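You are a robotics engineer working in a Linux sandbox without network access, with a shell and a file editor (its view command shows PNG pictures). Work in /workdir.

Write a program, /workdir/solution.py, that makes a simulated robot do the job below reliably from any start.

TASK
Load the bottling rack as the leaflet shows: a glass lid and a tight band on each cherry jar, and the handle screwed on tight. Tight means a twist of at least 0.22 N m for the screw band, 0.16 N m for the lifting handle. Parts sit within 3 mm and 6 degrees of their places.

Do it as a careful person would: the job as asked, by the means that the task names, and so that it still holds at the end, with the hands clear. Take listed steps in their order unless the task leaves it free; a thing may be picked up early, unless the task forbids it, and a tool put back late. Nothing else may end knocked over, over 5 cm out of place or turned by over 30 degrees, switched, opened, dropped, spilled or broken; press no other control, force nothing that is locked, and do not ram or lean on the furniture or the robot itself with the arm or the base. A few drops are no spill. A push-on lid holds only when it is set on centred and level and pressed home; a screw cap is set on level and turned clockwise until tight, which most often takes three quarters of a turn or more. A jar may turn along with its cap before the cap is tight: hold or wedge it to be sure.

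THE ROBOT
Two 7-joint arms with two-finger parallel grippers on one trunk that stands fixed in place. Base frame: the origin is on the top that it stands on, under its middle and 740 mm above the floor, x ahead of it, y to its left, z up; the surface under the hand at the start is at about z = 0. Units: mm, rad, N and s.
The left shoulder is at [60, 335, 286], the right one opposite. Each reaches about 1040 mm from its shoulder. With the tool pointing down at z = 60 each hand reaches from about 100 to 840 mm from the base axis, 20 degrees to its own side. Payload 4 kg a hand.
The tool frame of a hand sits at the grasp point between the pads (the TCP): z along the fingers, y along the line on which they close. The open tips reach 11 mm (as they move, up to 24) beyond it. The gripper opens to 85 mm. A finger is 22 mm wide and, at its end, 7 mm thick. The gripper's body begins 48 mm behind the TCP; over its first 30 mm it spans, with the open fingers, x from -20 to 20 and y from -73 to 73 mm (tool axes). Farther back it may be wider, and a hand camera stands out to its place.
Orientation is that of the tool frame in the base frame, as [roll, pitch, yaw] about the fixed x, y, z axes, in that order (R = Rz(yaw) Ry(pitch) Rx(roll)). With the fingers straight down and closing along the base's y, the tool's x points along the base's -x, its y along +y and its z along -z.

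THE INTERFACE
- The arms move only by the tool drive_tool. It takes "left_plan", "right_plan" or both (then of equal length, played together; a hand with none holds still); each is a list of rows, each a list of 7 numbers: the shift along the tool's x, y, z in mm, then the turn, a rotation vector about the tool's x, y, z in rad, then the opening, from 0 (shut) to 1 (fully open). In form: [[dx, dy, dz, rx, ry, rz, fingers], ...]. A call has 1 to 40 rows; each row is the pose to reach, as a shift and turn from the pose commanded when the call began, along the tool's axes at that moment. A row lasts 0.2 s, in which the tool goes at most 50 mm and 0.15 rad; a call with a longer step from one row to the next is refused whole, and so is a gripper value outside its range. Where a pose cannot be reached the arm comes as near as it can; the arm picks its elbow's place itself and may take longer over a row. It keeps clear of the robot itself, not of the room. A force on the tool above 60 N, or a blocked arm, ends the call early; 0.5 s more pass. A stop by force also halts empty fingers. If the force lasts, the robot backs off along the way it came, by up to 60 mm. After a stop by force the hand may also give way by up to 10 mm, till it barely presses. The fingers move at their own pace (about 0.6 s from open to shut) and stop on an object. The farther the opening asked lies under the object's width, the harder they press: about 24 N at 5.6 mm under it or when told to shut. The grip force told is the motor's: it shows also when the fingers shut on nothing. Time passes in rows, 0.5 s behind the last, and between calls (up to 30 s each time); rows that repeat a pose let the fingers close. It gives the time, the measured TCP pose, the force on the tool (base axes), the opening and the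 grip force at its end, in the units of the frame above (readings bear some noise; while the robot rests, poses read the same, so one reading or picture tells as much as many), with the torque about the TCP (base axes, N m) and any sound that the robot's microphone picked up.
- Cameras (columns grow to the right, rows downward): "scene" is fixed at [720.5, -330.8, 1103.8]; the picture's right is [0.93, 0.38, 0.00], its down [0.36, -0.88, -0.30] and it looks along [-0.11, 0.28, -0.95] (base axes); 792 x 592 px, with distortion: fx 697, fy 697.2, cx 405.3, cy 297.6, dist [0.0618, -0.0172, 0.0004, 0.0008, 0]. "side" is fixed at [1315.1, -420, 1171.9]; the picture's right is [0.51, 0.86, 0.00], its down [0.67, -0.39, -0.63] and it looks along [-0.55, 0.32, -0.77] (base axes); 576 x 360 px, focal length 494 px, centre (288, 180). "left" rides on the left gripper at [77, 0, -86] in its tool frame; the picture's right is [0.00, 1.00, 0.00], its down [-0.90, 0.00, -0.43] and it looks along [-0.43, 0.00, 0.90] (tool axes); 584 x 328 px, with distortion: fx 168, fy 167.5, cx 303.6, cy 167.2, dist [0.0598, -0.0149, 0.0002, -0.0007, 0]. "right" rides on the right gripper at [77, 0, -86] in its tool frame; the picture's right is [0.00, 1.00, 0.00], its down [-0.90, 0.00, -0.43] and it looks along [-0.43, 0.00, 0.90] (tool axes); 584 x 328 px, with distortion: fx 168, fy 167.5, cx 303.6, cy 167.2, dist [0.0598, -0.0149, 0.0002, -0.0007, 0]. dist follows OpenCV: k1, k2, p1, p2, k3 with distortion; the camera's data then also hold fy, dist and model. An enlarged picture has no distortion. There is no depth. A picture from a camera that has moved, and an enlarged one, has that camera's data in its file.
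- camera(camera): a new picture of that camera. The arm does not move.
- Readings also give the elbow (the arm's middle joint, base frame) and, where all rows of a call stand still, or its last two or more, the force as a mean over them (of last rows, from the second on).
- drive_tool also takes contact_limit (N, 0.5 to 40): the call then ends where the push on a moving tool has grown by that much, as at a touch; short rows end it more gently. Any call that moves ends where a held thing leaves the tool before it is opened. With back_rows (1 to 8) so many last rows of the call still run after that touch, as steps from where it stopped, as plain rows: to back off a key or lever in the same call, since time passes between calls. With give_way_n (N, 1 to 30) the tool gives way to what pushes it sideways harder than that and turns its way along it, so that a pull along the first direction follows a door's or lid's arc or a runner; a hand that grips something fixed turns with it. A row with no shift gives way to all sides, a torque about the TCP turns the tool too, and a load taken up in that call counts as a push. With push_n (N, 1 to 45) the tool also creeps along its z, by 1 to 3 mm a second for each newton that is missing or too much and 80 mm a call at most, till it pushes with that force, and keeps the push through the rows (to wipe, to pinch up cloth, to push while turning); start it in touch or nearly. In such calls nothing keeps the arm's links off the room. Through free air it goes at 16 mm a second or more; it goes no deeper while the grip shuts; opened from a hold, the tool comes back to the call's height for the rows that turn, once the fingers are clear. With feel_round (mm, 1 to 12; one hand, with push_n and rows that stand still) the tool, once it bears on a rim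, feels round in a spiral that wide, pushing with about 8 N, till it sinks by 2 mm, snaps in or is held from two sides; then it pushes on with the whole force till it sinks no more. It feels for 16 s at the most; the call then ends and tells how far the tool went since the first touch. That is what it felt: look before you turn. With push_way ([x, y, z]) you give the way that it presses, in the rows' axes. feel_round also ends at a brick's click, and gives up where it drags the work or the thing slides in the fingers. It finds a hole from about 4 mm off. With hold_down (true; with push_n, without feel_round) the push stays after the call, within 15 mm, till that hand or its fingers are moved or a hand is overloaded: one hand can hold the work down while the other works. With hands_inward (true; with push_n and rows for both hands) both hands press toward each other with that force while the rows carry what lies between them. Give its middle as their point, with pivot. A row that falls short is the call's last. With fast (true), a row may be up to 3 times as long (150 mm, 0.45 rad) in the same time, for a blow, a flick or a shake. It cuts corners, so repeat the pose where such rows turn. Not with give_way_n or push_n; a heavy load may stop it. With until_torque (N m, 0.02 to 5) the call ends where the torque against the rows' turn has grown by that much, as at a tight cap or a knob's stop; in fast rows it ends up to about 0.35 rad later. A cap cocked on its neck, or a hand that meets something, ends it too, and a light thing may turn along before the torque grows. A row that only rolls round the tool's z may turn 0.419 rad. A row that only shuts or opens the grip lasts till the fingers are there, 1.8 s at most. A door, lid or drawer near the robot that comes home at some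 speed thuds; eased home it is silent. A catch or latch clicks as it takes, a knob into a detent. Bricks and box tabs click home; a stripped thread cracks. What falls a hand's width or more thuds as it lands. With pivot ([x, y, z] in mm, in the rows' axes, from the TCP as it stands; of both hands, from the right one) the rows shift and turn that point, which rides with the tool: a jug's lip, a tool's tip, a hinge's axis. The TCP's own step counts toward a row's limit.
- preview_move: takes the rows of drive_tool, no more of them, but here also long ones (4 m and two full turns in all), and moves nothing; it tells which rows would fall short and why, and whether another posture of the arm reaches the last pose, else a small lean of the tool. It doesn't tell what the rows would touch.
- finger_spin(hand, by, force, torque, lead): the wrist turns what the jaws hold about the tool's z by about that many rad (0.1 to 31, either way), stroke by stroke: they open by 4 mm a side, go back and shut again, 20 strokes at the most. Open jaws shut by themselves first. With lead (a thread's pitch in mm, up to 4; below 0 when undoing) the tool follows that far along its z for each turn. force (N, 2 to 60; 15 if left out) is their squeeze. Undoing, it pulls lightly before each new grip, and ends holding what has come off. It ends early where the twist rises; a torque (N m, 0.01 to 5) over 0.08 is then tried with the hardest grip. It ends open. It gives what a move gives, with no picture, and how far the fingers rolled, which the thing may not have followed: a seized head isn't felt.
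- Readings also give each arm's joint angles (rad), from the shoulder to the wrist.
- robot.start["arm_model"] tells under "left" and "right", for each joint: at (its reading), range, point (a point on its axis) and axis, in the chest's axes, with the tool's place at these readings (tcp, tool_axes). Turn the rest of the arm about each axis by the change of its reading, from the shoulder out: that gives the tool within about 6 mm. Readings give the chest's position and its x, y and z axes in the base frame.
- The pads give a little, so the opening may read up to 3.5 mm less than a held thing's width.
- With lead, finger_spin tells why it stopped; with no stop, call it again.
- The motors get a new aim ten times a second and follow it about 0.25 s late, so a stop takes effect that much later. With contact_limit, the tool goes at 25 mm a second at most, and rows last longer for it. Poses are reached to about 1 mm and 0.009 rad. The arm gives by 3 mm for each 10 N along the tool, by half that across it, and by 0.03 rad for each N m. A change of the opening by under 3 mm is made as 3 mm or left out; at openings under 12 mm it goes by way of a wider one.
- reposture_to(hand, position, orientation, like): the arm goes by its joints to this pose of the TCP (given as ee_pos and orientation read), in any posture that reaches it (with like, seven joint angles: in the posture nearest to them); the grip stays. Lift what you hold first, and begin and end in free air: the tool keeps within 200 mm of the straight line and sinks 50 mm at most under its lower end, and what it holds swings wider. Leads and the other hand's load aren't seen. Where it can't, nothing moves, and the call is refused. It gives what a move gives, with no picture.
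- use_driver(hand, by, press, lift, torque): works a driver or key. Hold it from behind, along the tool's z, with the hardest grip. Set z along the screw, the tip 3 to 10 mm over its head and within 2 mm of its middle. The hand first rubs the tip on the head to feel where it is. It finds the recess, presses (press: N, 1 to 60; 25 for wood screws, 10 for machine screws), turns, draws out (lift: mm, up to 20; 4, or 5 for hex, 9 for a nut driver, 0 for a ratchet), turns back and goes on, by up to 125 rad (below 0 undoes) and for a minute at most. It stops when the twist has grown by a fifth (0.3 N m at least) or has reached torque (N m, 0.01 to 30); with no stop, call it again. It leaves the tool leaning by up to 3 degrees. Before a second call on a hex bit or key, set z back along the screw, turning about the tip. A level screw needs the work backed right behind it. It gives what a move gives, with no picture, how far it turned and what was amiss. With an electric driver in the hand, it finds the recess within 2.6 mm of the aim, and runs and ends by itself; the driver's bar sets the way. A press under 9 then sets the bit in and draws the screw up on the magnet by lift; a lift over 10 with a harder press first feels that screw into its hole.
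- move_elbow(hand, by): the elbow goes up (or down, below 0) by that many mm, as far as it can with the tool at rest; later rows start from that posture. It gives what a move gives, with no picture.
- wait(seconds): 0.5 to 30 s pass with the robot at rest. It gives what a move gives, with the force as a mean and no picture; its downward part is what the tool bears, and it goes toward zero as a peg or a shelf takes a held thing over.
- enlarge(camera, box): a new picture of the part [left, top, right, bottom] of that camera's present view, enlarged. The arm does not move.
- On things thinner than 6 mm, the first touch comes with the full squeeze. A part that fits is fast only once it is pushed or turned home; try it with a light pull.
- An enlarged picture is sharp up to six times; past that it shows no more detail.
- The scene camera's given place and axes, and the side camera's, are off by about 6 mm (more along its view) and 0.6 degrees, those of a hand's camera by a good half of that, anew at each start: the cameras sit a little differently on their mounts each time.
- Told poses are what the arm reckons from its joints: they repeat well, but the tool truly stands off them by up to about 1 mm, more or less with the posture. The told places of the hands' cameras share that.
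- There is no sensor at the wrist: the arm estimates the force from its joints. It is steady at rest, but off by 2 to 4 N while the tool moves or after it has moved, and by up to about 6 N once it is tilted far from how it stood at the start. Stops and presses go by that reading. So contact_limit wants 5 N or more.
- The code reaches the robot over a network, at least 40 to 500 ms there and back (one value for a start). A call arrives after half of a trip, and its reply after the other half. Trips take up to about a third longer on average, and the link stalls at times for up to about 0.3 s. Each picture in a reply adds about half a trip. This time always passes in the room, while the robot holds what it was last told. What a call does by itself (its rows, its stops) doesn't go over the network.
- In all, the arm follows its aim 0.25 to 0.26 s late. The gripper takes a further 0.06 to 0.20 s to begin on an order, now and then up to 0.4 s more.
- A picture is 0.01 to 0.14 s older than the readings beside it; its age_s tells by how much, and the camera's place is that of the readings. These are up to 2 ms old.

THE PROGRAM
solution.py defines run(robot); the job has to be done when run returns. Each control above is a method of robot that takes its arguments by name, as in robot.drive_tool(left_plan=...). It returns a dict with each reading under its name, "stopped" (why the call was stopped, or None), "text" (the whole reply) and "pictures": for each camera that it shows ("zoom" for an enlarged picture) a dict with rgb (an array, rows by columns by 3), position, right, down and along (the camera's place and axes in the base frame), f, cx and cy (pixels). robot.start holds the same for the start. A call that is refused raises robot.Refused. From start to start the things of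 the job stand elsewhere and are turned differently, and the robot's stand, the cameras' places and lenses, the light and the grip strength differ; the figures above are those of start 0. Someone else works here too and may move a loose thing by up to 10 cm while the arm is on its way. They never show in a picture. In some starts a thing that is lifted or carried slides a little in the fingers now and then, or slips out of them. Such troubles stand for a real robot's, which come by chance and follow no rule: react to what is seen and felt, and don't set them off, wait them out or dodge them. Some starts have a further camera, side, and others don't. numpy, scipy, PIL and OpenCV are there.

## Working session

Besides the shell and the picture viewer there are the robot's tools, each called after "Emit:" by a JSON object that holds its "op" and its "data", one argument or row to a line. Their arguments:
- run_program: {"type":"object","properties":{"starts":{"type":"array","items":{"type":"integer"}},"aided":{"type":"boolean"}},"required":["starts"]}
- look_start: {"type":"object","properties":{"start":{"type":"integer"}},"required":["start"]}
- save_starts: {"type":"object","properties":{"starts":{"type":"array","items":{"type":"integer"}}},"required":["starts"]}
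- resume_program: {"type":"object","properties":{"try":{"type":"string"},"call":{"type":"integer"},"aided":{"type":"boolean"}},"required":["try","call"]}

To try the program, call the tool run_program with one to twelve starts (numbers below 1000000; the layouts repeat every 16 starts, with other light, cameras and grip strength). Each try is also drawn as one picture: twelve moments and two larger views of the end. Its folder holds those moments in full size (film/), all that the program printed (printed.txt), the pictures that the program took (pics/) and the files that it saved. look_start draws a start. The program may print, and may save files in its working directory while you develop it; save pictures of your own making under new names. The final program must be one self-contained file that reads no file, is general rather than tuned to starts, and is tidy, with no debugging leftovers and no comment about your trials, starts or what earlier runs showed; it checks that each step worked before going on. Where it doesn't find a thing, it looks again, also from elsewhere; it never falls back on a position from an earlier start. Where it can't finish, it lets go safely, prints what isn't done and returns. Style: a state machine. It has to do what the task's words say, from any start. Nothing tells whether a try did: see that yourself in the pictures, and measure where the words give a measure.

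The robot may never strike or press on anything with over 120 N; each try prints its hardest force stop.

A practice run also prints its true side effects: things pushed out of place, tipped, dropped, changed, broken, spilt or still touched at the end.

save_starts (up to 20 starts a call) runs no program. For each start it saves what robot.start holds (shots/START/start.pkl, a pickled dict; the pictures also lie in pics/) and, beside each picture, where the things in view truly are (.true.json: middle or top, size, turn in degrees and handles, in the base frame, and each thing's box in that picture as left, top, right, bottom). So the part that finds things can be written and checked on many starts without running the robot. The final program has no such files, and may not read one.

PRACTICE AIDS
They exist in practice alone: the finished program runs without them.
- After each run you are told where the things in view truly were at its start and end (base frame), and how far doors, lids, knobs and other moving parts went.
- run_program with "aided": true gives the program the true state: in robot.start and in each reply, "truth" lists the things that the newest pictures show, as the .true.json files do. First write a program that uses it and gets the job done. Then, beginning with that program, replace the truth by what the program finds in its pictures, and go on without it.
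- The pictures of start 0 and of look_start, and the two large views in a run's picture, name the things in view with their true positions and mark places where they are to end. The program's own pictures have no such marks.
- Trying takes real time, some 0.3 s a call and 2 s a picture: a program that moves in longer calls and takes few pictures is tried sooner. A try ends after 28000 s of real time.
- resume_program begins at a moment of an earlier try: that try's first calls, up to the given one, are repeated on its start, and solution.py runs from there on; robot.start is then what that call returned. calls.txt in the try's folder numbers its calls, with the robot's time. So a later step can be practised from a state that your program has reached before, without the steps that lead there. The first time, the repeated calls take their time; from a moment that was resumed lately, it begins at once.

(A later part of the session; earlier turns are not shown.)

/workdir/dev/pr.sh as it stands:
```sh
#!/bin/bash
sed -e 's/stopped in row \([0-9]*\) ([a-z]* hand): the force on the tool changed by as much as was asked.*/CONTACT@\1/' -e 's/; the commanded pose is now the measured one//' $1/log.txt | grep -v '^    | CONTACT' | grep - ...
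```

```bash
cd /workdir; dev/pr.sh runs/009_start42 175 | sed 's/stop None//; s/right //; s/\.0,/,/g; s/\.0\]/]/g'; echo; dev/pr.sh runs/009_start58 175 | grep -E 'handle|stop s|lid' | sed 's/\.0,/,/g; s/\.0\]/]/g' | cut -c1-150; dev/pr.sh runs/009_start26 220 | grep -E 'stop s|jar'
```

```text
None t 12.8 [240.1 -84.5 115. ] [-3.142, 0.007, -3.139] F [0.9, 0.7, -1.3] T [-0.13, 0.34, -0.08] w 23.9 g 19.5 stop stopped in row 3 (right hand): the held thing left t
put t 20.2 [473.4 -87.2  66. ] [3.14, 0.002, -3.138] F [1, -0.7, 1.4] T [0.25, 0.19, 0.1] w 0.0 g 23.3 
    jar [261, -106, 46] yaw -2.0 tilt 0 rack [430, -44] 0.0 | tool -179.9 z 169.5 Tz -0.05 F [0.4, -0.8, -0.6] j7 2.189 t 24.7
put t 39.0 [473.4  -0.5  74.7] [-3.138, -0.004, -3.14] F [1.3, 0.3, -2.8] T [-0.15, 0.37, -0.04] w 50.2 g 30.9 stop CONTACT@8
    jar [474, -1, 53] yaw 0.0 tilt 0 rack [430, -44] 0.0 | tool -179.9 z 169.6 Tz -0.14 F [0.4, -0.8, -2.9] j7 2.073 t 43.0
put t 57.4 [386.   -0.   80.6] [-3.14, 0, 3.14] F [2.3, -1, -2.8] T [0.09, 0.25, 0.07] w 50.2 g 31.1 stop CONTACT@7
    jar [387, 0, 53] yaw 0.0 tilt 0 rack [430, -44] 0.0 | tool 179.9 z 169.5 Tz -0.06 F [2.1, 0.2, -1.1] j7 1.904 t 61.5
put t 77.5 [386.4 -87.   75.5] [3.14, 0.006, 3.136] F [3.4, 0.3, -2.7] T [0.18, 0.12, -0.03] w 50.2 g 30.6 stop CONTACT@8
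    jar [387, -87, 53] yaw -180.0 tilt 0 rack [430, -44] 0.0 | tool 179.8 z 169.6 Tz -0.05 F [1.5, -1, -1.8] j7 2.032 t 81.6
put t 95.2 [386.3 -86.9 111.2] [3.14, 0, 3.14] F [0.8, -0.5, 1.1] T [0.06, 0.03, 0.07] w 42.6 g 30.5 stop CONTACT@6
    lid [387, -88, 90] yaw 153.0 tilt 0 rack [430, -44] 0.0 | tool 179.9 z 149.9 Tz -0.06 F [1.6, -0.1, -1.8] j7 1.997 t 99.1
put t 114.5 [386.7 -87.1 112.9] [3.14, 0.002, -2.791] F [2.8, 0.6, 0.5] T [-0.12, 0.18, 0.03] w 51.7 g 30.6 stop CONTACT@7
    band [386, -87, 96] yaw 20.0 tilt 0 rack [430, -44] 0.0 | tool -159.9 z 112.9 Tz 0.02 F [3, 0.7, 0.4] j7 2.231 t 115.8
    band [386, -88, 92] yaw 21.0 tilt 1 rack [430, -44] 0.0 | tool -160.1 z 108.4 Tz 0.04 F [2.3, 0.7, 2.4] j7 -2.388 t 123.5
    band [387, -87, 91] yaw 22.0 tilt 0 rack [430, -44] 0.0 | tool -160.2 z 107.2 Tz 0.02 F [1.3, -1, -0.6] j7 1.897 t 133.6
    band [387, -88, 91] yaw -12.0 tilt 0 rack [430, -44] 0.0 | tool 165.7 z 106.6 Tz -0.1 F [0, 0.3, -0.9] j7 1.386 t 136.2
    band [387, -88, 90] yaw -47.0 tilt 1 rack [430, -44] 0.0 | tool 131.2 z 106.2 Tz 0.04 F [1, 1.4, -0.5] j7 0.876 t 138.8
    band [387, -88, 90] yaw -81.0 tilt 1 rack [430, -44] 0.0 | tool 96.9 z 105.6 Tz 0.03 F [2, 0.8, -2] j7 0.379 t 141.5
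    band [387, -88, 90] yaw -89.0 tilt 1 rack [430, -44] 0.0 | tool 89.4 z 105.6 Tz -0.08 F [1.7, -0.7, -0.1] j7 0.279 t 143.7
    band [387, -88, 90] yaw -96.0 tilt 1 rack [430, -44] 0.0 | tool 81.9 z 105.5 Tz 0.0 F [2.7, 0.3, -1.3] j7 0.176 t 145.9
    band [387, -88, 90] yaw -103.0 tilt 1 rack [430, -44] 0.0 | tool 74.5 z 105.4 Tz 0.06 F [2.5, -0.7, 1] j7 0.075 t 148.2
    band [387, -88, 90] yaw -111.0 tilt 1 rack [430, -44] 0.0 | tool 66.9 z 105.4 Tz 0.0 F [1.8, 2.1, -1.9] j7 -0.026 t 150.3
    band [386, -88, 90] yaw -118.0 tilt 1 rack [430, -44] 0.0 | tool 59.5 z 105.3 Tz 0.03 F [2.6, -0.8, -0.8] j7 -0.145 t 152.6
    band [386, -88, 89] yaw -126.0 tilt 1 rack [430, -44] 0.0 | tool 52.1 z 105.2 Tz 0.07 F [1.7, -0.3, -0.7] j7 -0.246 t 154.8
    band [386, -88, 89] yaw -133.0 tilt 1 rack [430, -44] 0.0 | tool 44.6 z 105.2 Tz 0.04 F [3, 0.6, -0.3] j7 -0.351 t 157.0
    band [386, -88, 89] yaw -141.0 tilt 1 rack [430, -44] 0.0 | tool 37.1 z 105.1 Tz -0.04 F [1.4, -0.1, -2] j7 -0.447 t 159.2
    band [386, -88, 89] yaw -148.0 tilt 1 rack [430, -44] 0.0 | tool 30.0 z 105.2 Tz 0.07 F [1, -0.6, -0.1] j7 -0.541 t 161.4
    band [386, -88, 89] yaw -156.0 tilt 1 rack [430, -44] 0.0 | tool 22.4 z 105.1 Tz 0.08 F [0.8, -0.9, 1] j7 -0.644 t 163.7
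    band [386, -88, 89] yaw -163.0 tilt 1 rack [430, -44] 0.0 | tool 15.0 z 105.0 Tz -0.05 F [1.4, 0.5, 0.1] j7 -0.745 t 165.9
    band [387, -87, 89] yaw -168.0 tilt 1 rack [430, -44] 0.0 | tool 8.2 z 104.6 Tz 0.35 F [2.1, 2.9, -1] j7 -0.836 t 168.1
    band [387, -87, 89] yaw -168.0 tilt 0 rack [430, -44] 0.0 | tool 0.8 z 104.6 Tz 0.39 F [1.6, 1.9, -0.3] j7 -0.941 t 170.3
    band [387, -87, 89] yaw -170.0 tilt 0 rack [430, -44] 0.0 | tool -6.2 z 104.7 Tz 0.54 F [1.8, 2.3, -0.8] j7 -1.052 t 172.5
    band [387, -87, 89] yaw -170.0 tilt 0 rack [430, -44] 0.0 | tool -14.4 z 104.6 Tz 0.4 F [0.3, 1.6, -0.3] j7 -1.164 t 174.8
    band [387, -87, 89] yaw -170.0 tilt 0 rack [430, -44] 0.0 | tool -22.0 z 104.9 Tz 0.17 F [1.5, 3, -0.1] j7 -1.267 t 177.1
    band [387, -87, 89] yaw -171.0 tilt 0 rack [430, -44] 0.0 | tool -28.5 z 104.4 Tz 0.63 F [1.9, 4.2, -2.3] j7 -1.356 t 179.3
    band [387, -87, 88] yaw -170.0 tilt 0 rack [430, -44] 0.0 | tool -29.9 z 104.2 Tz -0.05 F [1.1, -1.4, -0.5] j7 -1.372 t 181.9
put t 203.2 [430.7 -43.9 149.3] [-3.14, 0.002, -3.14] F [1.4, -0.8, 0.2] T [0.16, 0.17, 0.25] w 17.5 g 30.5 stop CONTACT@8
    handle [430, -44, 87] yaw -1.0 tilt 0 rack [430, -44] 0.0 | tool 179.3 z 149.3 Tz 0.28 F [5, 1.6, -1.1] j7 1.607 t 205.4
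    handle [430, -44, 86] yaw 0.0 tilt 0 rack [430, -44] 0.0 | tool 179.5 z 148.1 Tz -0.18 F [3, 0.1, -3.1] j7 -2.812 t 212.3
    handle [430, -44, 85] yaw -1.0 tilt 0 rack [430, -44] 0.0 | tool 179.3 z 147.1 Tz -0.04 F [3.2, -2, -1.6] j7 -2.808 t 228.8
    handle [430, -44, 83] yaw -1.0 tilt 0 rack [430, -44] 0.0 | tool 179.3 z 145.6 Tz -0.2 F [0.5, -1.6, -1.8] j7 -2.812 t 245.0
    handle [430, -44, 83] yaw -91.0 tilt 0 rack [430, -44] 0.0 | tool 89.3 z 145.2 Tz 0.07 F [-0.6, -2.5, -0.6] j7 0.326 t 260.1
    handle [430, -44, 83] yaw 179.0 tilt 0 rack [430, -44] 0.0 | tool -0.6 z 145.0 Tz -0.04 F [-1.6, -1.7, 0.1] j7 -0.979 t 265.3
    handle [430, -44, 82] yaw 89.0 tilt 0 rack [430, -44] 0.0 | tool 89.5 z 145.1 Tz 0.02 F [-0.6, -0.9, -0.5] j7 0.199 t 280.4
    handle [430, -44, 82] yaw 0.0 tilt 0 rack [430, -44] 0.0 | tool -0.3 z 144.8 Tz 0.22 F [-0.5, -1.9, 0] j7 -1.14 t 285.6
None t 293.7 [430.1 -43.9 144.6] [-3.138, 0, 3.131] F [2.3, -0.9, -0.2] T [0.26, 0.38, 0.37] w 17.9 g 30.4 stop stopped in row 2 (right hand): the torque grew by the a
    j7 1.553
    handle [430, -44, 82] yaw 0.0 tilt 0 rack [430, -44] 0.0 | tool 179.4 z 144.6 Tz 0.36 F [1.9, -1.3, 0] j7 1.553 t 295.0
    handle [430, -44, 82] yaw 0.0 tilt 0 rack [430, -44] 0.0 | tool 176.2 z 144.6 Tz 0.92 F [3.1, -1.2, -1.8] j7 1.503 t 297.2
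    handle [430, -44, 82] yaw 0.0 tilt 0 rack [430, -44] 0.0 | tool 172.3 z 144.5 Tz 1.0 F [-0.3, -1, -0.5] j7 1.433 t 299.4
    handle [430, -44, 82] yaw 0.0 tilt 0 rack [430, -44] 0.0 | tool 168.5 z 144.4 Tz 1.03 F [2.5, -0.2, -0.8] j7 1.372 t 301.6
    handle [430, -44, 82] yaw 0.0 tilt 0 rack [430, -44] 0.0 | tool 164.6 z 144.2 Tz 1.1 F [1.9, -0.5, -0.4] j7 1.311 t 303.9
    handle [430, -44, 82] yaw 0.0 tilt 0 rack [430, -44] 0.0 | tool 161.0 z 144.3 Tz 1.21 F [1.4, -1.9, -1] j7 1.257 t 306.1
    handle [429, -44, 82] yaw -3.0 tilt 0 rack [429, -44] -3.0 | tool 156.4 z 144.2 Tz 0.86 F [0.7, -1.6, -1.4] j7 1.183 t 309.0
    handle [429, -44, 82] yaw -8.0 tilt 0 rack [429, -44] -8.0 | tool 152.0 z 144.3 Tz 0.49 F [2.6, 1.3, -2.8] j7 1.117 t 311.4
    handle [429, -45, 82] yaw -11.0 tilt 0 rack [429, -45] -11.0 | tool 148.6 z 144.4 Tz 0.9 F [-0.4, -2.1, 0.4] j7 1.056 t 313.7
grip t 316.0 [429.9 -43.8 144.3] [-3.14, 0, 2.562] F [1, -0.3, -1.7] T [0.14, 0.32, 0.05] w 50.9 g 0.2 
    handle [429, -44, 82] yaw -12.0 tilt 0 rack [429, -44] -12.0 | tool 146.8 z 144.5 Tz 0.04 F [0.9, -0.3, -1.7] j7 1.026 t 317.3

None t 94.1 right [ 465.9 -167.1   84.8] [3.141, 0.005, -3.14] F [-1.5, -1.5, -0.2] T [0.16, -0.28, -0.07] w 0.0 g 29.9 stop stopped in row 3 (right h
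    lid [467, -167, 17] yaw 152.0 tilt 0 rack [430, -44] 0.0 | tool -179.9 z 146.4 Tz -0.08 F [-2.7, -1.6, -1.5] j7 1.941 t 107.6
    handle [430, -44, 87] yaw 0.0 tilt 0 rack [430, -44] 0.0 | tool 179.8 z 149.3 Tz 0.14 F [-0.7, 0.6, -0.5] j7 1.585 t 226.5
    handle [430, -44, 86] yaw -1.0 tilt 0 rack [430, -44] 0.0 | tool 179.3 z 148.1 Tz 0.02 F [-6.3, -3.7, -2.9] j7 -2.82 t 233.8
    handle [430, -44, 85] yaw -1.0 tilt 0 rack [430, -44] 0.0 | tool 179.3 z 146.7 Tz -0.12 F [1.3, 0.5, -1.4] j7 -2.81 t 252.3
    handle [430, -44, 83] yaw 0.0 tilt 0 rack [430, -44] 0.0 | tool 179.6 z 145.6 Tz 0.0 F [-0.9, -0.9, -0.7] j7 -2.829 t 269.6
    handle [430, -44, 83] yaw -90.0 tilt 0 rack [430, -44] 0.0 | tool 89.7 z 145.1 Tz -0.12 F [-0.6, 0.1, -0.4] j7 0.29 t 285.2
    handle [430, -44, 83] yaw 180.0 tilt 0 rack [430, -44] 0.0 | tool -0.2 z 144.9 Tz -0.11 F [-2.4, -0.4, -0.6] j7 -1.012 t 292.5
    handle [430, -44, 82] yaw 90.0 tilt 0 rack [430, -44] 0.0 | tool 89.6 z 144.6 Tz -0.02 F [-1.3, -1, -1.6] j7 0.093 t 306.0
    handle [430, -44, 82] yaw 0.0 tilt 0 rack [430, -44] 0.0 | tool 0.0 z 144.2 Tz 0.25 F [-1, -0.3, 1.3] j7 -1.26 t 312.0
None t 321.0 right [429.8 -44.5 144.6] [3.137, -0.002, 3.13] F [0.7, 0.4, -0.7] T [-0.26, 0.03, 0.37] w 18.0 g 37.8 stop stopped in row 2 (right hand)
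    handle [430, -44, 82] yaw 0.0 tilt 0 rack [430, -44] 0.0 | tool 179.3 z 144.6 Tz 0.29 F [0.9, 0.3, -1] j7 1.511 t 322.4
    handle [430, -44, 82] yaw 0.0 tilt 0 rack [430, -44] 0.0 | tool 176.6 z 144.6 Tz 0.94 F [1.4, 0, -1] j7 1.466 t 325.1
    handle [430, -44, 82] yaw 0.0 tilt 0 rack [430, -44] 0.0 | tool 172.5 z 144.6 Tz 1.03 F [-0.4, -0.9, -0.2] j7 1.4 t 327.7
    handle [430, -44, 82] yaw 0.0 tilt 0 rack [430, -44] 0.0 | tool 168.8 z 144.4 Tz 1.16 F [-0.8, -0.9, -0.6] j7 1.333 t 330.3
    handle [430, -44, 82] yaw 0.0 tilt 0 rack [430, -44] 0.0 | tool 164.8 z 144.3 Tz 1.23 F [-1.1, -1.6, -0.3] j7 1.267 t 332.9
    handle [430, -44, 82] yaw 0.0 tilt 0 rack [430, -44] 0.0 | tool 161.1 z 144.1 Tz 1.37 F [0.2, -2.2, -0.2] j7 1.211 t 335.4
    handle [430, -44, 82] yaw -3.0 tilt 0 rack [430, -44] -3.0 | tool 157.2 z 144.0 Tz 1.28 F [-1.4, -0.9, 0.3] j7 1.145 t 338.1
    handle [430, -44, 82] yaw -9.0 tilt 0 rack [430, -44] -9.0 | tool 152.3 z 144.3 Tz 0.93 F [-2.3, -1.3, -2.4] j7 1.068 t 341.4
    handle [430, -44, 82] yaw -15.0 tilt 0 rack [430, -44] -16.0 | tool 148.1 z 144.8 Tz 0.98 F [-1.8, 2.1, -1.6] j7 0.997 t 344.0
    handle [430, -44, 82] yaw -15.0 tilt 0 rack [430, -44] -16.0 | tool 146.6 z 144.2 Tz 0.07 F [0.5, -0.1, -0.9] j7 0.972 t 347.9
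    jar [474.0, -87.0, 53.0] yaw 0.0 tilt 0 rack [430.0, -44.0] 0.0 | tool -179.9 z 169.4 Tz 0.05 F [0.0, 0.1, -1.3] j7 2.199 t 20.6
    jar [474.0, -1.0, 53.0] yaw 0.0 tilt 0 rack [430.0, -44.0] 0.0 | tool -179.8 z 169.7 Tz 0.05 F [0.0, -1.8, -1.5] j7 2.072 t 38.7
    jar [418.0, 2.0, 69.0] yaw -25.0 tilt 0 rack [430.0, -44.0] 0.0 | tool -180.0 z 169.8 Tz 0.14 F [-1.9, -1.0, -1.2] j7 1.895 t 56.3
None t 63.1 right [148.5  94.6 150.1] [3.14, -0.003, 2.777] F [0.5, -1.3, -2.1] T [0.33, -0.02, 0.01] w 24.4 g 3.0 stop stopped in row 5 (right hand): the held thing left the tool
    jar [474.0, -87.0, 53.0] yaw 0.0 tilt 0 rack [430.0, -44.0] 0.0 | tool 180.0 z 170.5 Tz 0.15 F [-1.2, 1.1, -1.3] j7 2.028 t 74.7
None t 278.4 right [430.6 -43.5 144.4] [3.14, -0.005, 3.124] F [0.2, -2.5, 0.4] T [0.24, -0.04, 0.41] w 18.0 g 39.3 stop stopped in row 2 (right hand): the torque grew by the amount asked
```

```bash
cd /workdir; dev/pr.sh runs/009_start26 250 | sed 's/stop None//; s/right //; s/\.0,/,/g; s/\.0\]/]/g' | sed -n 5,16p; dev/pr.sh runs/009_start58 200 | sed 's/stop None//; s/right //; s/\.0,/,/g; s/\.0\]/]/g' | grep -E 'put|band' | cut -c1-150 | sed -n '1,8p;20,34p'; sed -n 20,34p runs/009_start26/calls.txt | tr '\n' ';'
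```

```text
put t 52.2 [385.6   0.4  91.4] [3.141, 0.007, 3.14] F [-0.9, -0.4, -1] T [0.03, -0.25, 0.22] w 32.9 g 40.3 stop CONTACT@4
    jar [418, 2, 69] yaw -25.0 tilt 0 rack [430, -44] 0.0 | tool -180.0 z 169.8 Tz 0.14 F [-1.9, -1, -1.2] j7 1.895 t 56.3
None t 63.1 [148.5  94.6 150.1] [3.14, -0.003, 2.777] F [0.5, -1.3, -2.1] T [0.33, -0.02, 0.01] w 24.4 g 3.0 stop stopped in row 5 (right hand): the held thing left the tool
put t 70.6 [385.9 -88.7  66.3] [3.138, -0.002, 3.142] F [-1.7, 0.1, 1.4] T [0.01, -0.19, 0.21] w 0.0 g 31.6 
    jar [474, -87, 53] yaw 0.0 tilt 0 rack [430, -44] 0.0 | tool 180.0 z 170.5 Tz 0.15 F [-1.2, 1.1, -1.3] j7 2.028 t 74.7
put t 86.2 [386.4 -88.3 100.7] [-3.136, -0.002, -3.136] F [0.1, -2, 0.5] T [0.21, -0.24, 0.26] w 0.0 g 29.7 
    | stops so far: 1, the hardest at 72 N
    lid [468, -177, 13] yaw 150.0 tilt 28 rack [430, -44] 0.0 | tool -179.7 z 150.4 Tz 0.13 F [-2.6, -1.1, -0.1] j7 1.986 t 90.2
put t 105.0 [385.9 -88.1  91.4] [3.14, -0.003, -2.796] F [-0.8, -1.3, 1.6] T [0.28, -0.06, 0.22] w 51.6 g 39.6 
    | stops so far: 1, the hardest at 72 N
    band [387, -88, 75] yaw 20.0 tilt 0 rack [430, -44] 0.0 | tool -160.2 z 91.6 Tz 0.21 F [-0.8, -1.3, 1.6] j7 2.183 t 106.2
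    band [387, -88, 70] yaw 20.0 tilt 0 rack [430, -44] 0.0 | tool -159.8 z 86.6 Tz 0.24 F [0.3, -0.2, -0.1] j7 -2.34 t 113.1
put t 19.0 [473.4 -87.4  75.1] [-3.142, -0.002, -3.141] F [-1.7, 1, -1.4] T [-0.03, -0.28, -0.07] w 50.0 g 37.5 stop CONTACT@9
put t 39.4 [473.8  -0.5  75.4] [-3.14, -0.004, 3.14] F [-2.8, -2.1, -1.2] T [-0.05, -0.48, 0.11] w 50.0 g 37.8 stop CONTACT@8
put t 60.6 [387.2  -0.8  74.9] [-3.142, -0.004, -3.142] F [-0.3, -0.5, -2.2] T [-0.25, -0.32, -0.14] w 50.0 g 37.8 stop CONTACT@9
put t 81.7 [386.7 -87.6  78.3] [3.14, -0.002, 3.14] F [-1.1, 0.1, 0.8] T [-0.13, -0.15, -0.09] w 50.0 g 36.9 stop CONTACT@7
put t 101.4 [386.4 -88.4 100.8] [-3.14, 0.004, -3.14] F [-1.9, -1.2, 0.8] T [-0.03, -0.22, -0.01] w 0.0 g 29.8 
put t 123.4 [386.7 -87.2 112.6] [3.14, -0.006, -2.789] F [-0.7, 0, 1.2] T [-0.05, -0.2, -0.02] w 51.6 g 37.9 stop CONTACT@7
    band [386, -87, 96] yaw 22.0 tilt 0 rack [430, -44] 0.0 | tool -159.8 z 112.7 Tz -0.01 F [1.2, 0.8, 0.2] j7 2.185 t 125.0
    band [386, -88, 91] yaw 23.0 tilt 1 rack [430, -44] 0.0 | tool -159.8 z 107.9 Tz -0.01 F [-0.8, 0.8, 1.2] j7 -2.389 t 132.4
    band [386, -88, 90] yaw -138.0 tilt 2 rack [430, -44] 0.0 | tool 37.6 z 105.6 Tz 0.07 F [0.4, 3.8, 1.7] j7 -0.452 t 173.2
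    band [385, -88, 89] yaw -145.0 tilt 2 rack [430, -44] 0.0 | tool 30.5 z 105.5 Tz 0.22 F [0.2, 1, 2.7] j7 -0.557 t 175.8
    band [385, -88, 89] yaw -150.0 tilt 1 rack [430, -44] 0.0 | tool 23.0 z 105.4 Tz 0.07 F [0.7, 0.3, 2.8] j7 -0.656 t 178.5
    band [386, -88, 89] yaw -155.0 tilt 1 rack [430, -44] 0.0 | tool 15.6 z 105.1 Tz 0.21 F [0.2, 1, -0.6] j7 -0.752 t 181.3
    band [387, -87, 89] yaw -160.0 tilt 0 rack [430, -44] 0.0 | tool 8.4 z 104.9 Tz 0.5 F [-0.9, 2.2, -0.4] j7 -0.85 t 184.0
    band [387, -87, 89] yaw -160.0 tilt 0 rack [430, -44] 0.0 | tool 1.1 z 104.8 Tz 0.63 F [-1.3, 2.1, -1.3] j7 -0.953 t 186.7
    band [387, -87, 89] yaw -160.0 tilt 0 rack [430, -44] 0.0 | tool -6.5 z 104.5 Tz 0.42 F [-0.7, 1.8, -1.7] j7 -1.061 t 189.3
    band [387, -87, 89] yaw -160.0 tilt 0 rack [430, -44] 0.0 | tool -13.7 z 105.0 Tz 0.51 F [-2.2, 2.8, -1.6] j7 -1.152 t 191.9
    band [387, -87, 89] yaw -161.0 tilt 0 rack [430, -44] 0.0 | tool -21.2 z 104.9 Tz 0.52 F [0.2, 2.2, -1.9] j7 -1.262 t 194.5
    band [387, -87, 89] yaw -160.0 tilt 0 rack [430, -44] 0.0 | tool -28.9 z 104.8 Tz 0.37 F [-0.5, 2.3, -0.3] j7 -1.361 t 197.1
    band [387, -87, 89] yaw -160.0 tilt 0 rack [430, -44] 0.0 | tool -29.4 z 104.3 Tz -0.01 F [-1.8, -1.3, -0.4] j7 -1.367 t 200.2
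put t 223.9 [430.1 -44.5 149.3] [-3.141, 0, -3.138] F [-0.4, 0.6, 0.1] T [-0.27, -0.13, 0.09] w 17.6 g 38.3 stop CONTACT@7
20 34.6 s drive_tool;21 36.0 s drive_tool;22 37.5 s drive_tool;23 38.7 s wait;24 41.4 s drive_tool;25 42.8 s drive_tool;26 44.3 s drive_tool;27 46.1 s drive_tool;28 48.3 s drive_tool;29 49.8 s drive_tool;30 50.7 s drive_tool;31 52.2 s drive_tool;32 53.8 s drive_tool;33 55.0 s drive_tool;34 56.3 s wait;
```

View /workdir/runs/009_start26/film.png

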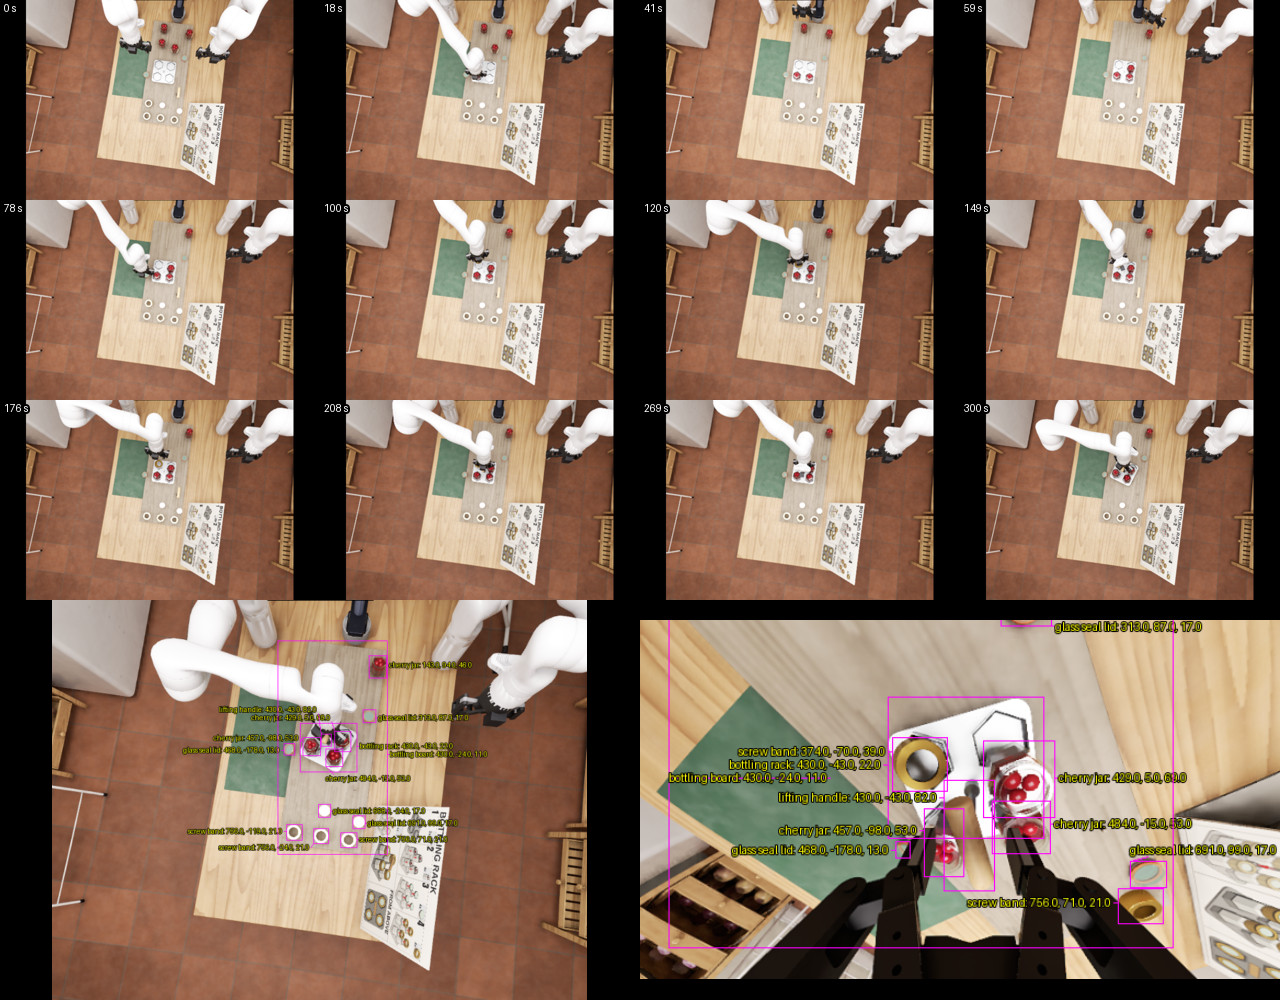

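```bash
cd /workdir; ls; ls dev runs shots; cat dev/xlib.py; cat dev/vis.py; cat dev/iktest.py; cat summ.py; cat dev/pr.sh dev/mont.py
```

```text
dev
pics
runs
shots
solution.py
start0
summ.py
dev:
e1.py
e2.py
e3.py
e4.py
e5.py
e6.py
iktest.py
mont.py
pr.sh
vis.py
xlib.py

runs:
002_start0
004_start10
005_start26
006_start26
006_start42
006_start58
007_start10
008_start106
008_start26
008_start42
008_start58
008_start74
008_start90
009_start26
009_start42
009_start58

shots:
0
1
10
11
12
13
14
15
16
17
18
19
2
20
21
22
23
24
25
26
27
28
29
3
30
31
4
5
6
7
8
9
import numpy as np, cv2, math
from scipy.spatial.transform import Rotation as Rot
np.set_printoptions(precision=2,suppress=True,linewidth=150)
def Rz(a): return Rot.from_euler('z',a).as_matrix()
def Ry(a): return Rot.from_euler('y',a).as_matrix()
def Rx(a): return Rot.from_euler('x',a).as_matrix()
DOWN=np.diag([-1.,1,-1]); D=np.radians
class X:
    def __init__(s,robot):
        s.r=robot; s.st={}; s.up(robot.start); s.op={h:min(1,s.st[h+'_grip_width']/85) for h in('left','right')}
    def up(s,r):
        s.st.update({k:v for k,v in r.items()}); return r
    def pose(s,h): return np.array(s.st[h+'_ee_pos']),Rot.from_euler('xyz',s.st[h+'_orientation']).as_matrix()
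    def rep(s,h,tag,r=None):
        p,R=s.pose(h)
        print(tag,'t',s.st['t'],h,p,s.st[h+'_orientation'],'F',s.st[h+'_wrist_force'],'T',s.st.get(h+'_ft_torque'),'w',s.st[h+'_grip_width'],'g',s.st[h+'_gripper_force'],'stop',s.st['stopped'])
        if r is not None:
            for l in r['text'].split('\n'):
                if not l.startswith(('t:','left_','right_','chest','left joints','right joints')): print('    |',l)
    def go(s,h,p=None,R=None,op=None,step=40,rs=0.13,tag=None,**kw):
        p0,R0=s.pose(h); p=p0 if p is None else np.array(p,float); R=R0 if R is None else R
        if op is not None: s.op[h]=op
        d=R0.T@(p-p0); w=Rot.from_matrix(R0.T@R).as_rotvec()
        n=max(1,int(np.ceil(max(np.linalg.norm(d)/step,np.linalg.norm(w)/rs))))
        if n>40: n=40
        rows=[[*(d*k/n),*(w*k/n),s.op[h]] for k in range(1,n+1)]
        r=s.up(s.r.drive_tool(**{h+'_plan':[[float(v) for v in x] for x in rows]},**kw))
        if tag or r['stopped']: s.rep(h,tag,r)
        return r
    def grip(s,h,op,tag='grip'):
        s.op[h]=op
        r=s.up(s.r.drive_tool(**{h+'_plan':[[0,0,0,0,0,0,op]]*2}))
        if tag: s.rep(h,tag,r)
        return r
    def zoom(s,cam,P,half):
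        if cam in('left','right'):
            p,R=s.pose(cam); pos=p+R@[77,0,-86]; ax=np.array([[0,1,0],[-.9025,0,-.431],[-.431,0,.9025]])@R.T
            c=s.r0[cam]
        else:
            c=s.r0[cam]; pos=c['position']; ax=np.array([c['right'],c['down'],c['along']])
        q=ax@(np.array(P)-pos); x=q[:2]/q[2]; r2=x@x; k=c.get('dist',[0,0]); x=x*(1+k[0]*r2+k[1]*r2*r2)
        u=c['f']*x+[c['cx'],c['cy']]; H,W=c['rgb'].shape[:2]; hh=half*c['f']/q[2]; hw=hh*W/H
        box=[max(0,u[0]-hw),max(0,u[1]-hh),min(W,u[0]+hw),min(H,u[1]+hh)]
        return s.r.enlarge(camera=cam,box=[int(round(b)) for b in box])
    def truth(s,name=None,near=None,show=True):
        r=s.r.wait(seconds=0.5); s.up(r)
        T=[t for t in r.get('truth',[]) if name is None or name in t['name']]
        if near is not None: T=sorted(T,key=lambda t:np.linalg.norm(np.array(t['centre'][:2])-near[:2]))[:1]
        if show:
            for t in T: print('   truth',t['name'],t['centre'],t['yaw'],t['tilt'],t['foot_top_z'],{k:v for k,v in t.items() if k not in('name','centre','yaw','tilt','foot_top_z','size')} or '')
        return T
    def spin(s,h,**kw):
        r=s.up(s.r.finger_spin(hand=h,**kw)); s.rep(h,'spin %s'%kw,r); s.op[h]=min(1,s.st[h+'_grip_width']/85); return r
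    def roll(s,h,a,dz=0,step=0.4,tag=None,**kw):
        n=max(1,int(np.ceil(abs(a)/step)))
        r=s.up(s.r.drive_tool(**{h+'_plan':[[0,0,dz*k/n,0,0,a*k/n,s.op[h]] for k in range(1,n+1)]},**kw))
        if tag or r['stopped']:
            s.rep(h,tag,r); print('    j7',s.st[h+'_joint angles'][6])
        return r
import builtins
_LOG=[]
def print(*a):
    if not _LOG: _LOG.append(open('log.txt','w'))
    builtins.print(*a,file=_LOG[0],flush=True)
import cv2,numpy as np,json
def load(path):
    c=json.load(open(path+'.json')); c={k:(np.array(v) if isinstance(v,list) else v) for k,v in c.items()}
    c['rgb']=cv2.imread(path+'.png')[:,:,::-1].copy(); return c
def proj(c,P):
    q=(np.asarray(P,float)-c['position'])@np.array([c['right'],c['down'],c['along']]).T
    x=q[...,:2]/q[...,2:]; 
    if 'dist' in c:
        r2=(x**2).sum(-1,keepdims=True); k=c['dist']; x=x*(1+k[0]*r2+k[1]*r2*r2)
    return x*[c['f'],c.get('fy',c['f'])]+[c['cx'],c['cy']]
def ortho(c,O,ex,ey,xr,yr,s,tick=10,grid=False):
    xs=np.arange(xr[0],xr[1],1/s); ys=np.arange(yr[1],yr[0],-1/s)
    P=np.array(O)+xs[None,:,None]*np.array(ex)+ys[:,None,None]*np.array(ey)
    u=proj(c,P).astype(np.float32)-0.5
    im=cv2.remap(c['rgb'][:,:,::-1].copy(),u[...,0],u[...,1],cv2.INTER_CUBIC)
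    if tick:
        ov=im.copy()
        for v in range(int(np.ceil(xr[0]/tick))*tick,int(xr[1]),tick):
            k=int(round((v-xr[0])*s)); cv2.line(ov,(k,0),(k,im.shape[0] if grid else 8),(255,0,255),1); cv2.putText(im,str(v),(k+1,20),0,0.35,(255,0,255),1)
        for v in range(int(np.ceil(yr[0]/tick))*tick,int(yr[1]),tick):
            k=int(round((yr[1]-v)*s)); cv2.line(ov,(0,k),(im.shape[1] if grid else 8,k),(255,0,255),1); cv2.putText(im,str(v),(10,k-1),0,0.35,(255,0,255),1)
        im=cv2.addWeighted(im,0.65,ov,0.35,0)
    return im
import json,pickle,numpy as np
from scipy.spatial.transform import Rotation as Rot
np.set_printoptions(precision=2,suppress=True,linewidth=150)
st=pickle.load(open('../shots/10/start.pkl','rb')); L=json.load(open('../runs/007_start10/log.json'))
def fk(m,q):
    R=np.eye(3); t=np.array(st['chest position']); A=[];P=[]
    for a,p,d in zip(np.array(m['axis']),np.array(m['point']),q-np.array(m['at'])):
        A.append(R@a);P.append(R@p+t); Q=Rot.from_rotvec(a*d).as_matrix(); t=t+R@(p-Q@p); R=R@Q
    return R@m['tcp']+t,R@np.array(m['tool_axes']).T,np.array(A),np.array(P)
def step(m,q,p,R,W):
    lim=np.array(m['range'])
    for it in range(20):
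        p0,R0,A,P=fk(m,q); e=np.r_[(p-p0)/1000,Rot.from_matrix(R@R0.T).as_rotvec()*0.3]
        if np.linalg.norm(e)<2e-4: break
        J=np.vstack([np.cross(A,p0-P).T/1000,A.T*0.3])*W
        q=np.clip(q+W*(J.T@np.linalg.solve(J@J.T+1e-4*np.eye(6),e)),lim[:,0],lim[:,1])
    return q
for W in [np.ones(7)]:
  prev={h:np.array(st[h+'_joint angles']) for h in('left','right')}
  for l in L:
    m=st['arm_model'][l['h']]; q=prev[l['h']]; prev[l['h']]=np.array(l['q'])
    p0,R0,_,_=fk(m,q); w=Rot.from_matrix(R0.T@np.array(l['R'])).as_rotvec()
    for k in range(1,l['n']+1): q=step(m,q,p0+(l['p']-p0)*k/l['n'],R0@Rot.from_rotvec(w*k/l['n']).as_matrix(),W)
    if 'short' not in l['pv']: print(l['h'][0],l['p'],q-l['q'],'fk err %.1f'%np.linalg.norm(fk(m,np.array(l['q']))[0]-l['got']))
import json,sys,pickle
for s in sys.argv[1:]:
    th={}
    for c in ['scene','side','left','right']:
        try: d=json.load(open(f'shots/{s}/pics/000_{c}.true.json'))
        except: continue
        for t in d['things']: th[(t['name'],tuple(t['centre']))]=t
    st=pickle.load(open(f'shots/{s}/start.pkl','rb'))
    print('==',s,list(st['pictures']),st['left_ee_pos'],st['right_ee_pos'],st['chest position'],st['pictures']['scene']['position'],st['pictures']['scene']['rgb'].shape,st['pictures']['scene']['f'],st['pictures']['left']['rgb'].shape,st['pictures']['left']['f'])
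    for k in sorted(th):
        t=th[k]; print('  ',t['name'],t['centre'],t['size'],t['yaw'],t['tilt'],t['foot_top_z'],{a:b for a,b in t.items() if a not in('name','centre','size','yaw','tilt','foot_top_z','box')} or '')
#!/bin/bash
sed -e 's/stopped in row \([0-9]*\) ([a-z]* hand): the force on the tool changed by as much as was asked.*/CONTACT@\1/' -e 's/; the commanded pose is now the measured one//' $1/log.txt | grep -v '^    | CONTACT' | grep -v '^    | stopped' | cut -c1-${2:-260}
import cv2,numpy as np,sys
def mont(files,cols,out,size=None,labels=True):
    ims=[cv2.imread(f) if isinstance(f,str) else f for f in files]
    if size: ims=[cv2.resize(i,(size,int(i.shape[0]*size/i.shape[1])),interpolation=cv2.INTER_AREA if size<i.shape[1] else cv2.INTER_CUBIC) for i in ims]
    H=max(i.shape[0] for i in ims);W=max(i.shape[1] for i in ims)
    ims=[cv2.copyMakeBorder(i,0,H-i.shape[0],0,W-i.shape[1],0) for i in ims]
    if labels:
        for i,f in zip(ims,files):
            if isinstance(f,str): cv2.putText(i,f.split('/')[-1][:-4],(3,12),0,0.45,(255,0,255),1)
    while len(ims)%cols: ims.append(ims[0]*0)
    cv2.imwrite(out,np.vstack([np.hstack(ims[k:k+cols]) for k in range(0,len(ims),cols)]))
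if __name__=='__main__':
    mont(sys.argv[4:],int(sys.argv[1]),sys.argv[3],int(sys.argv[2]) or None)
```

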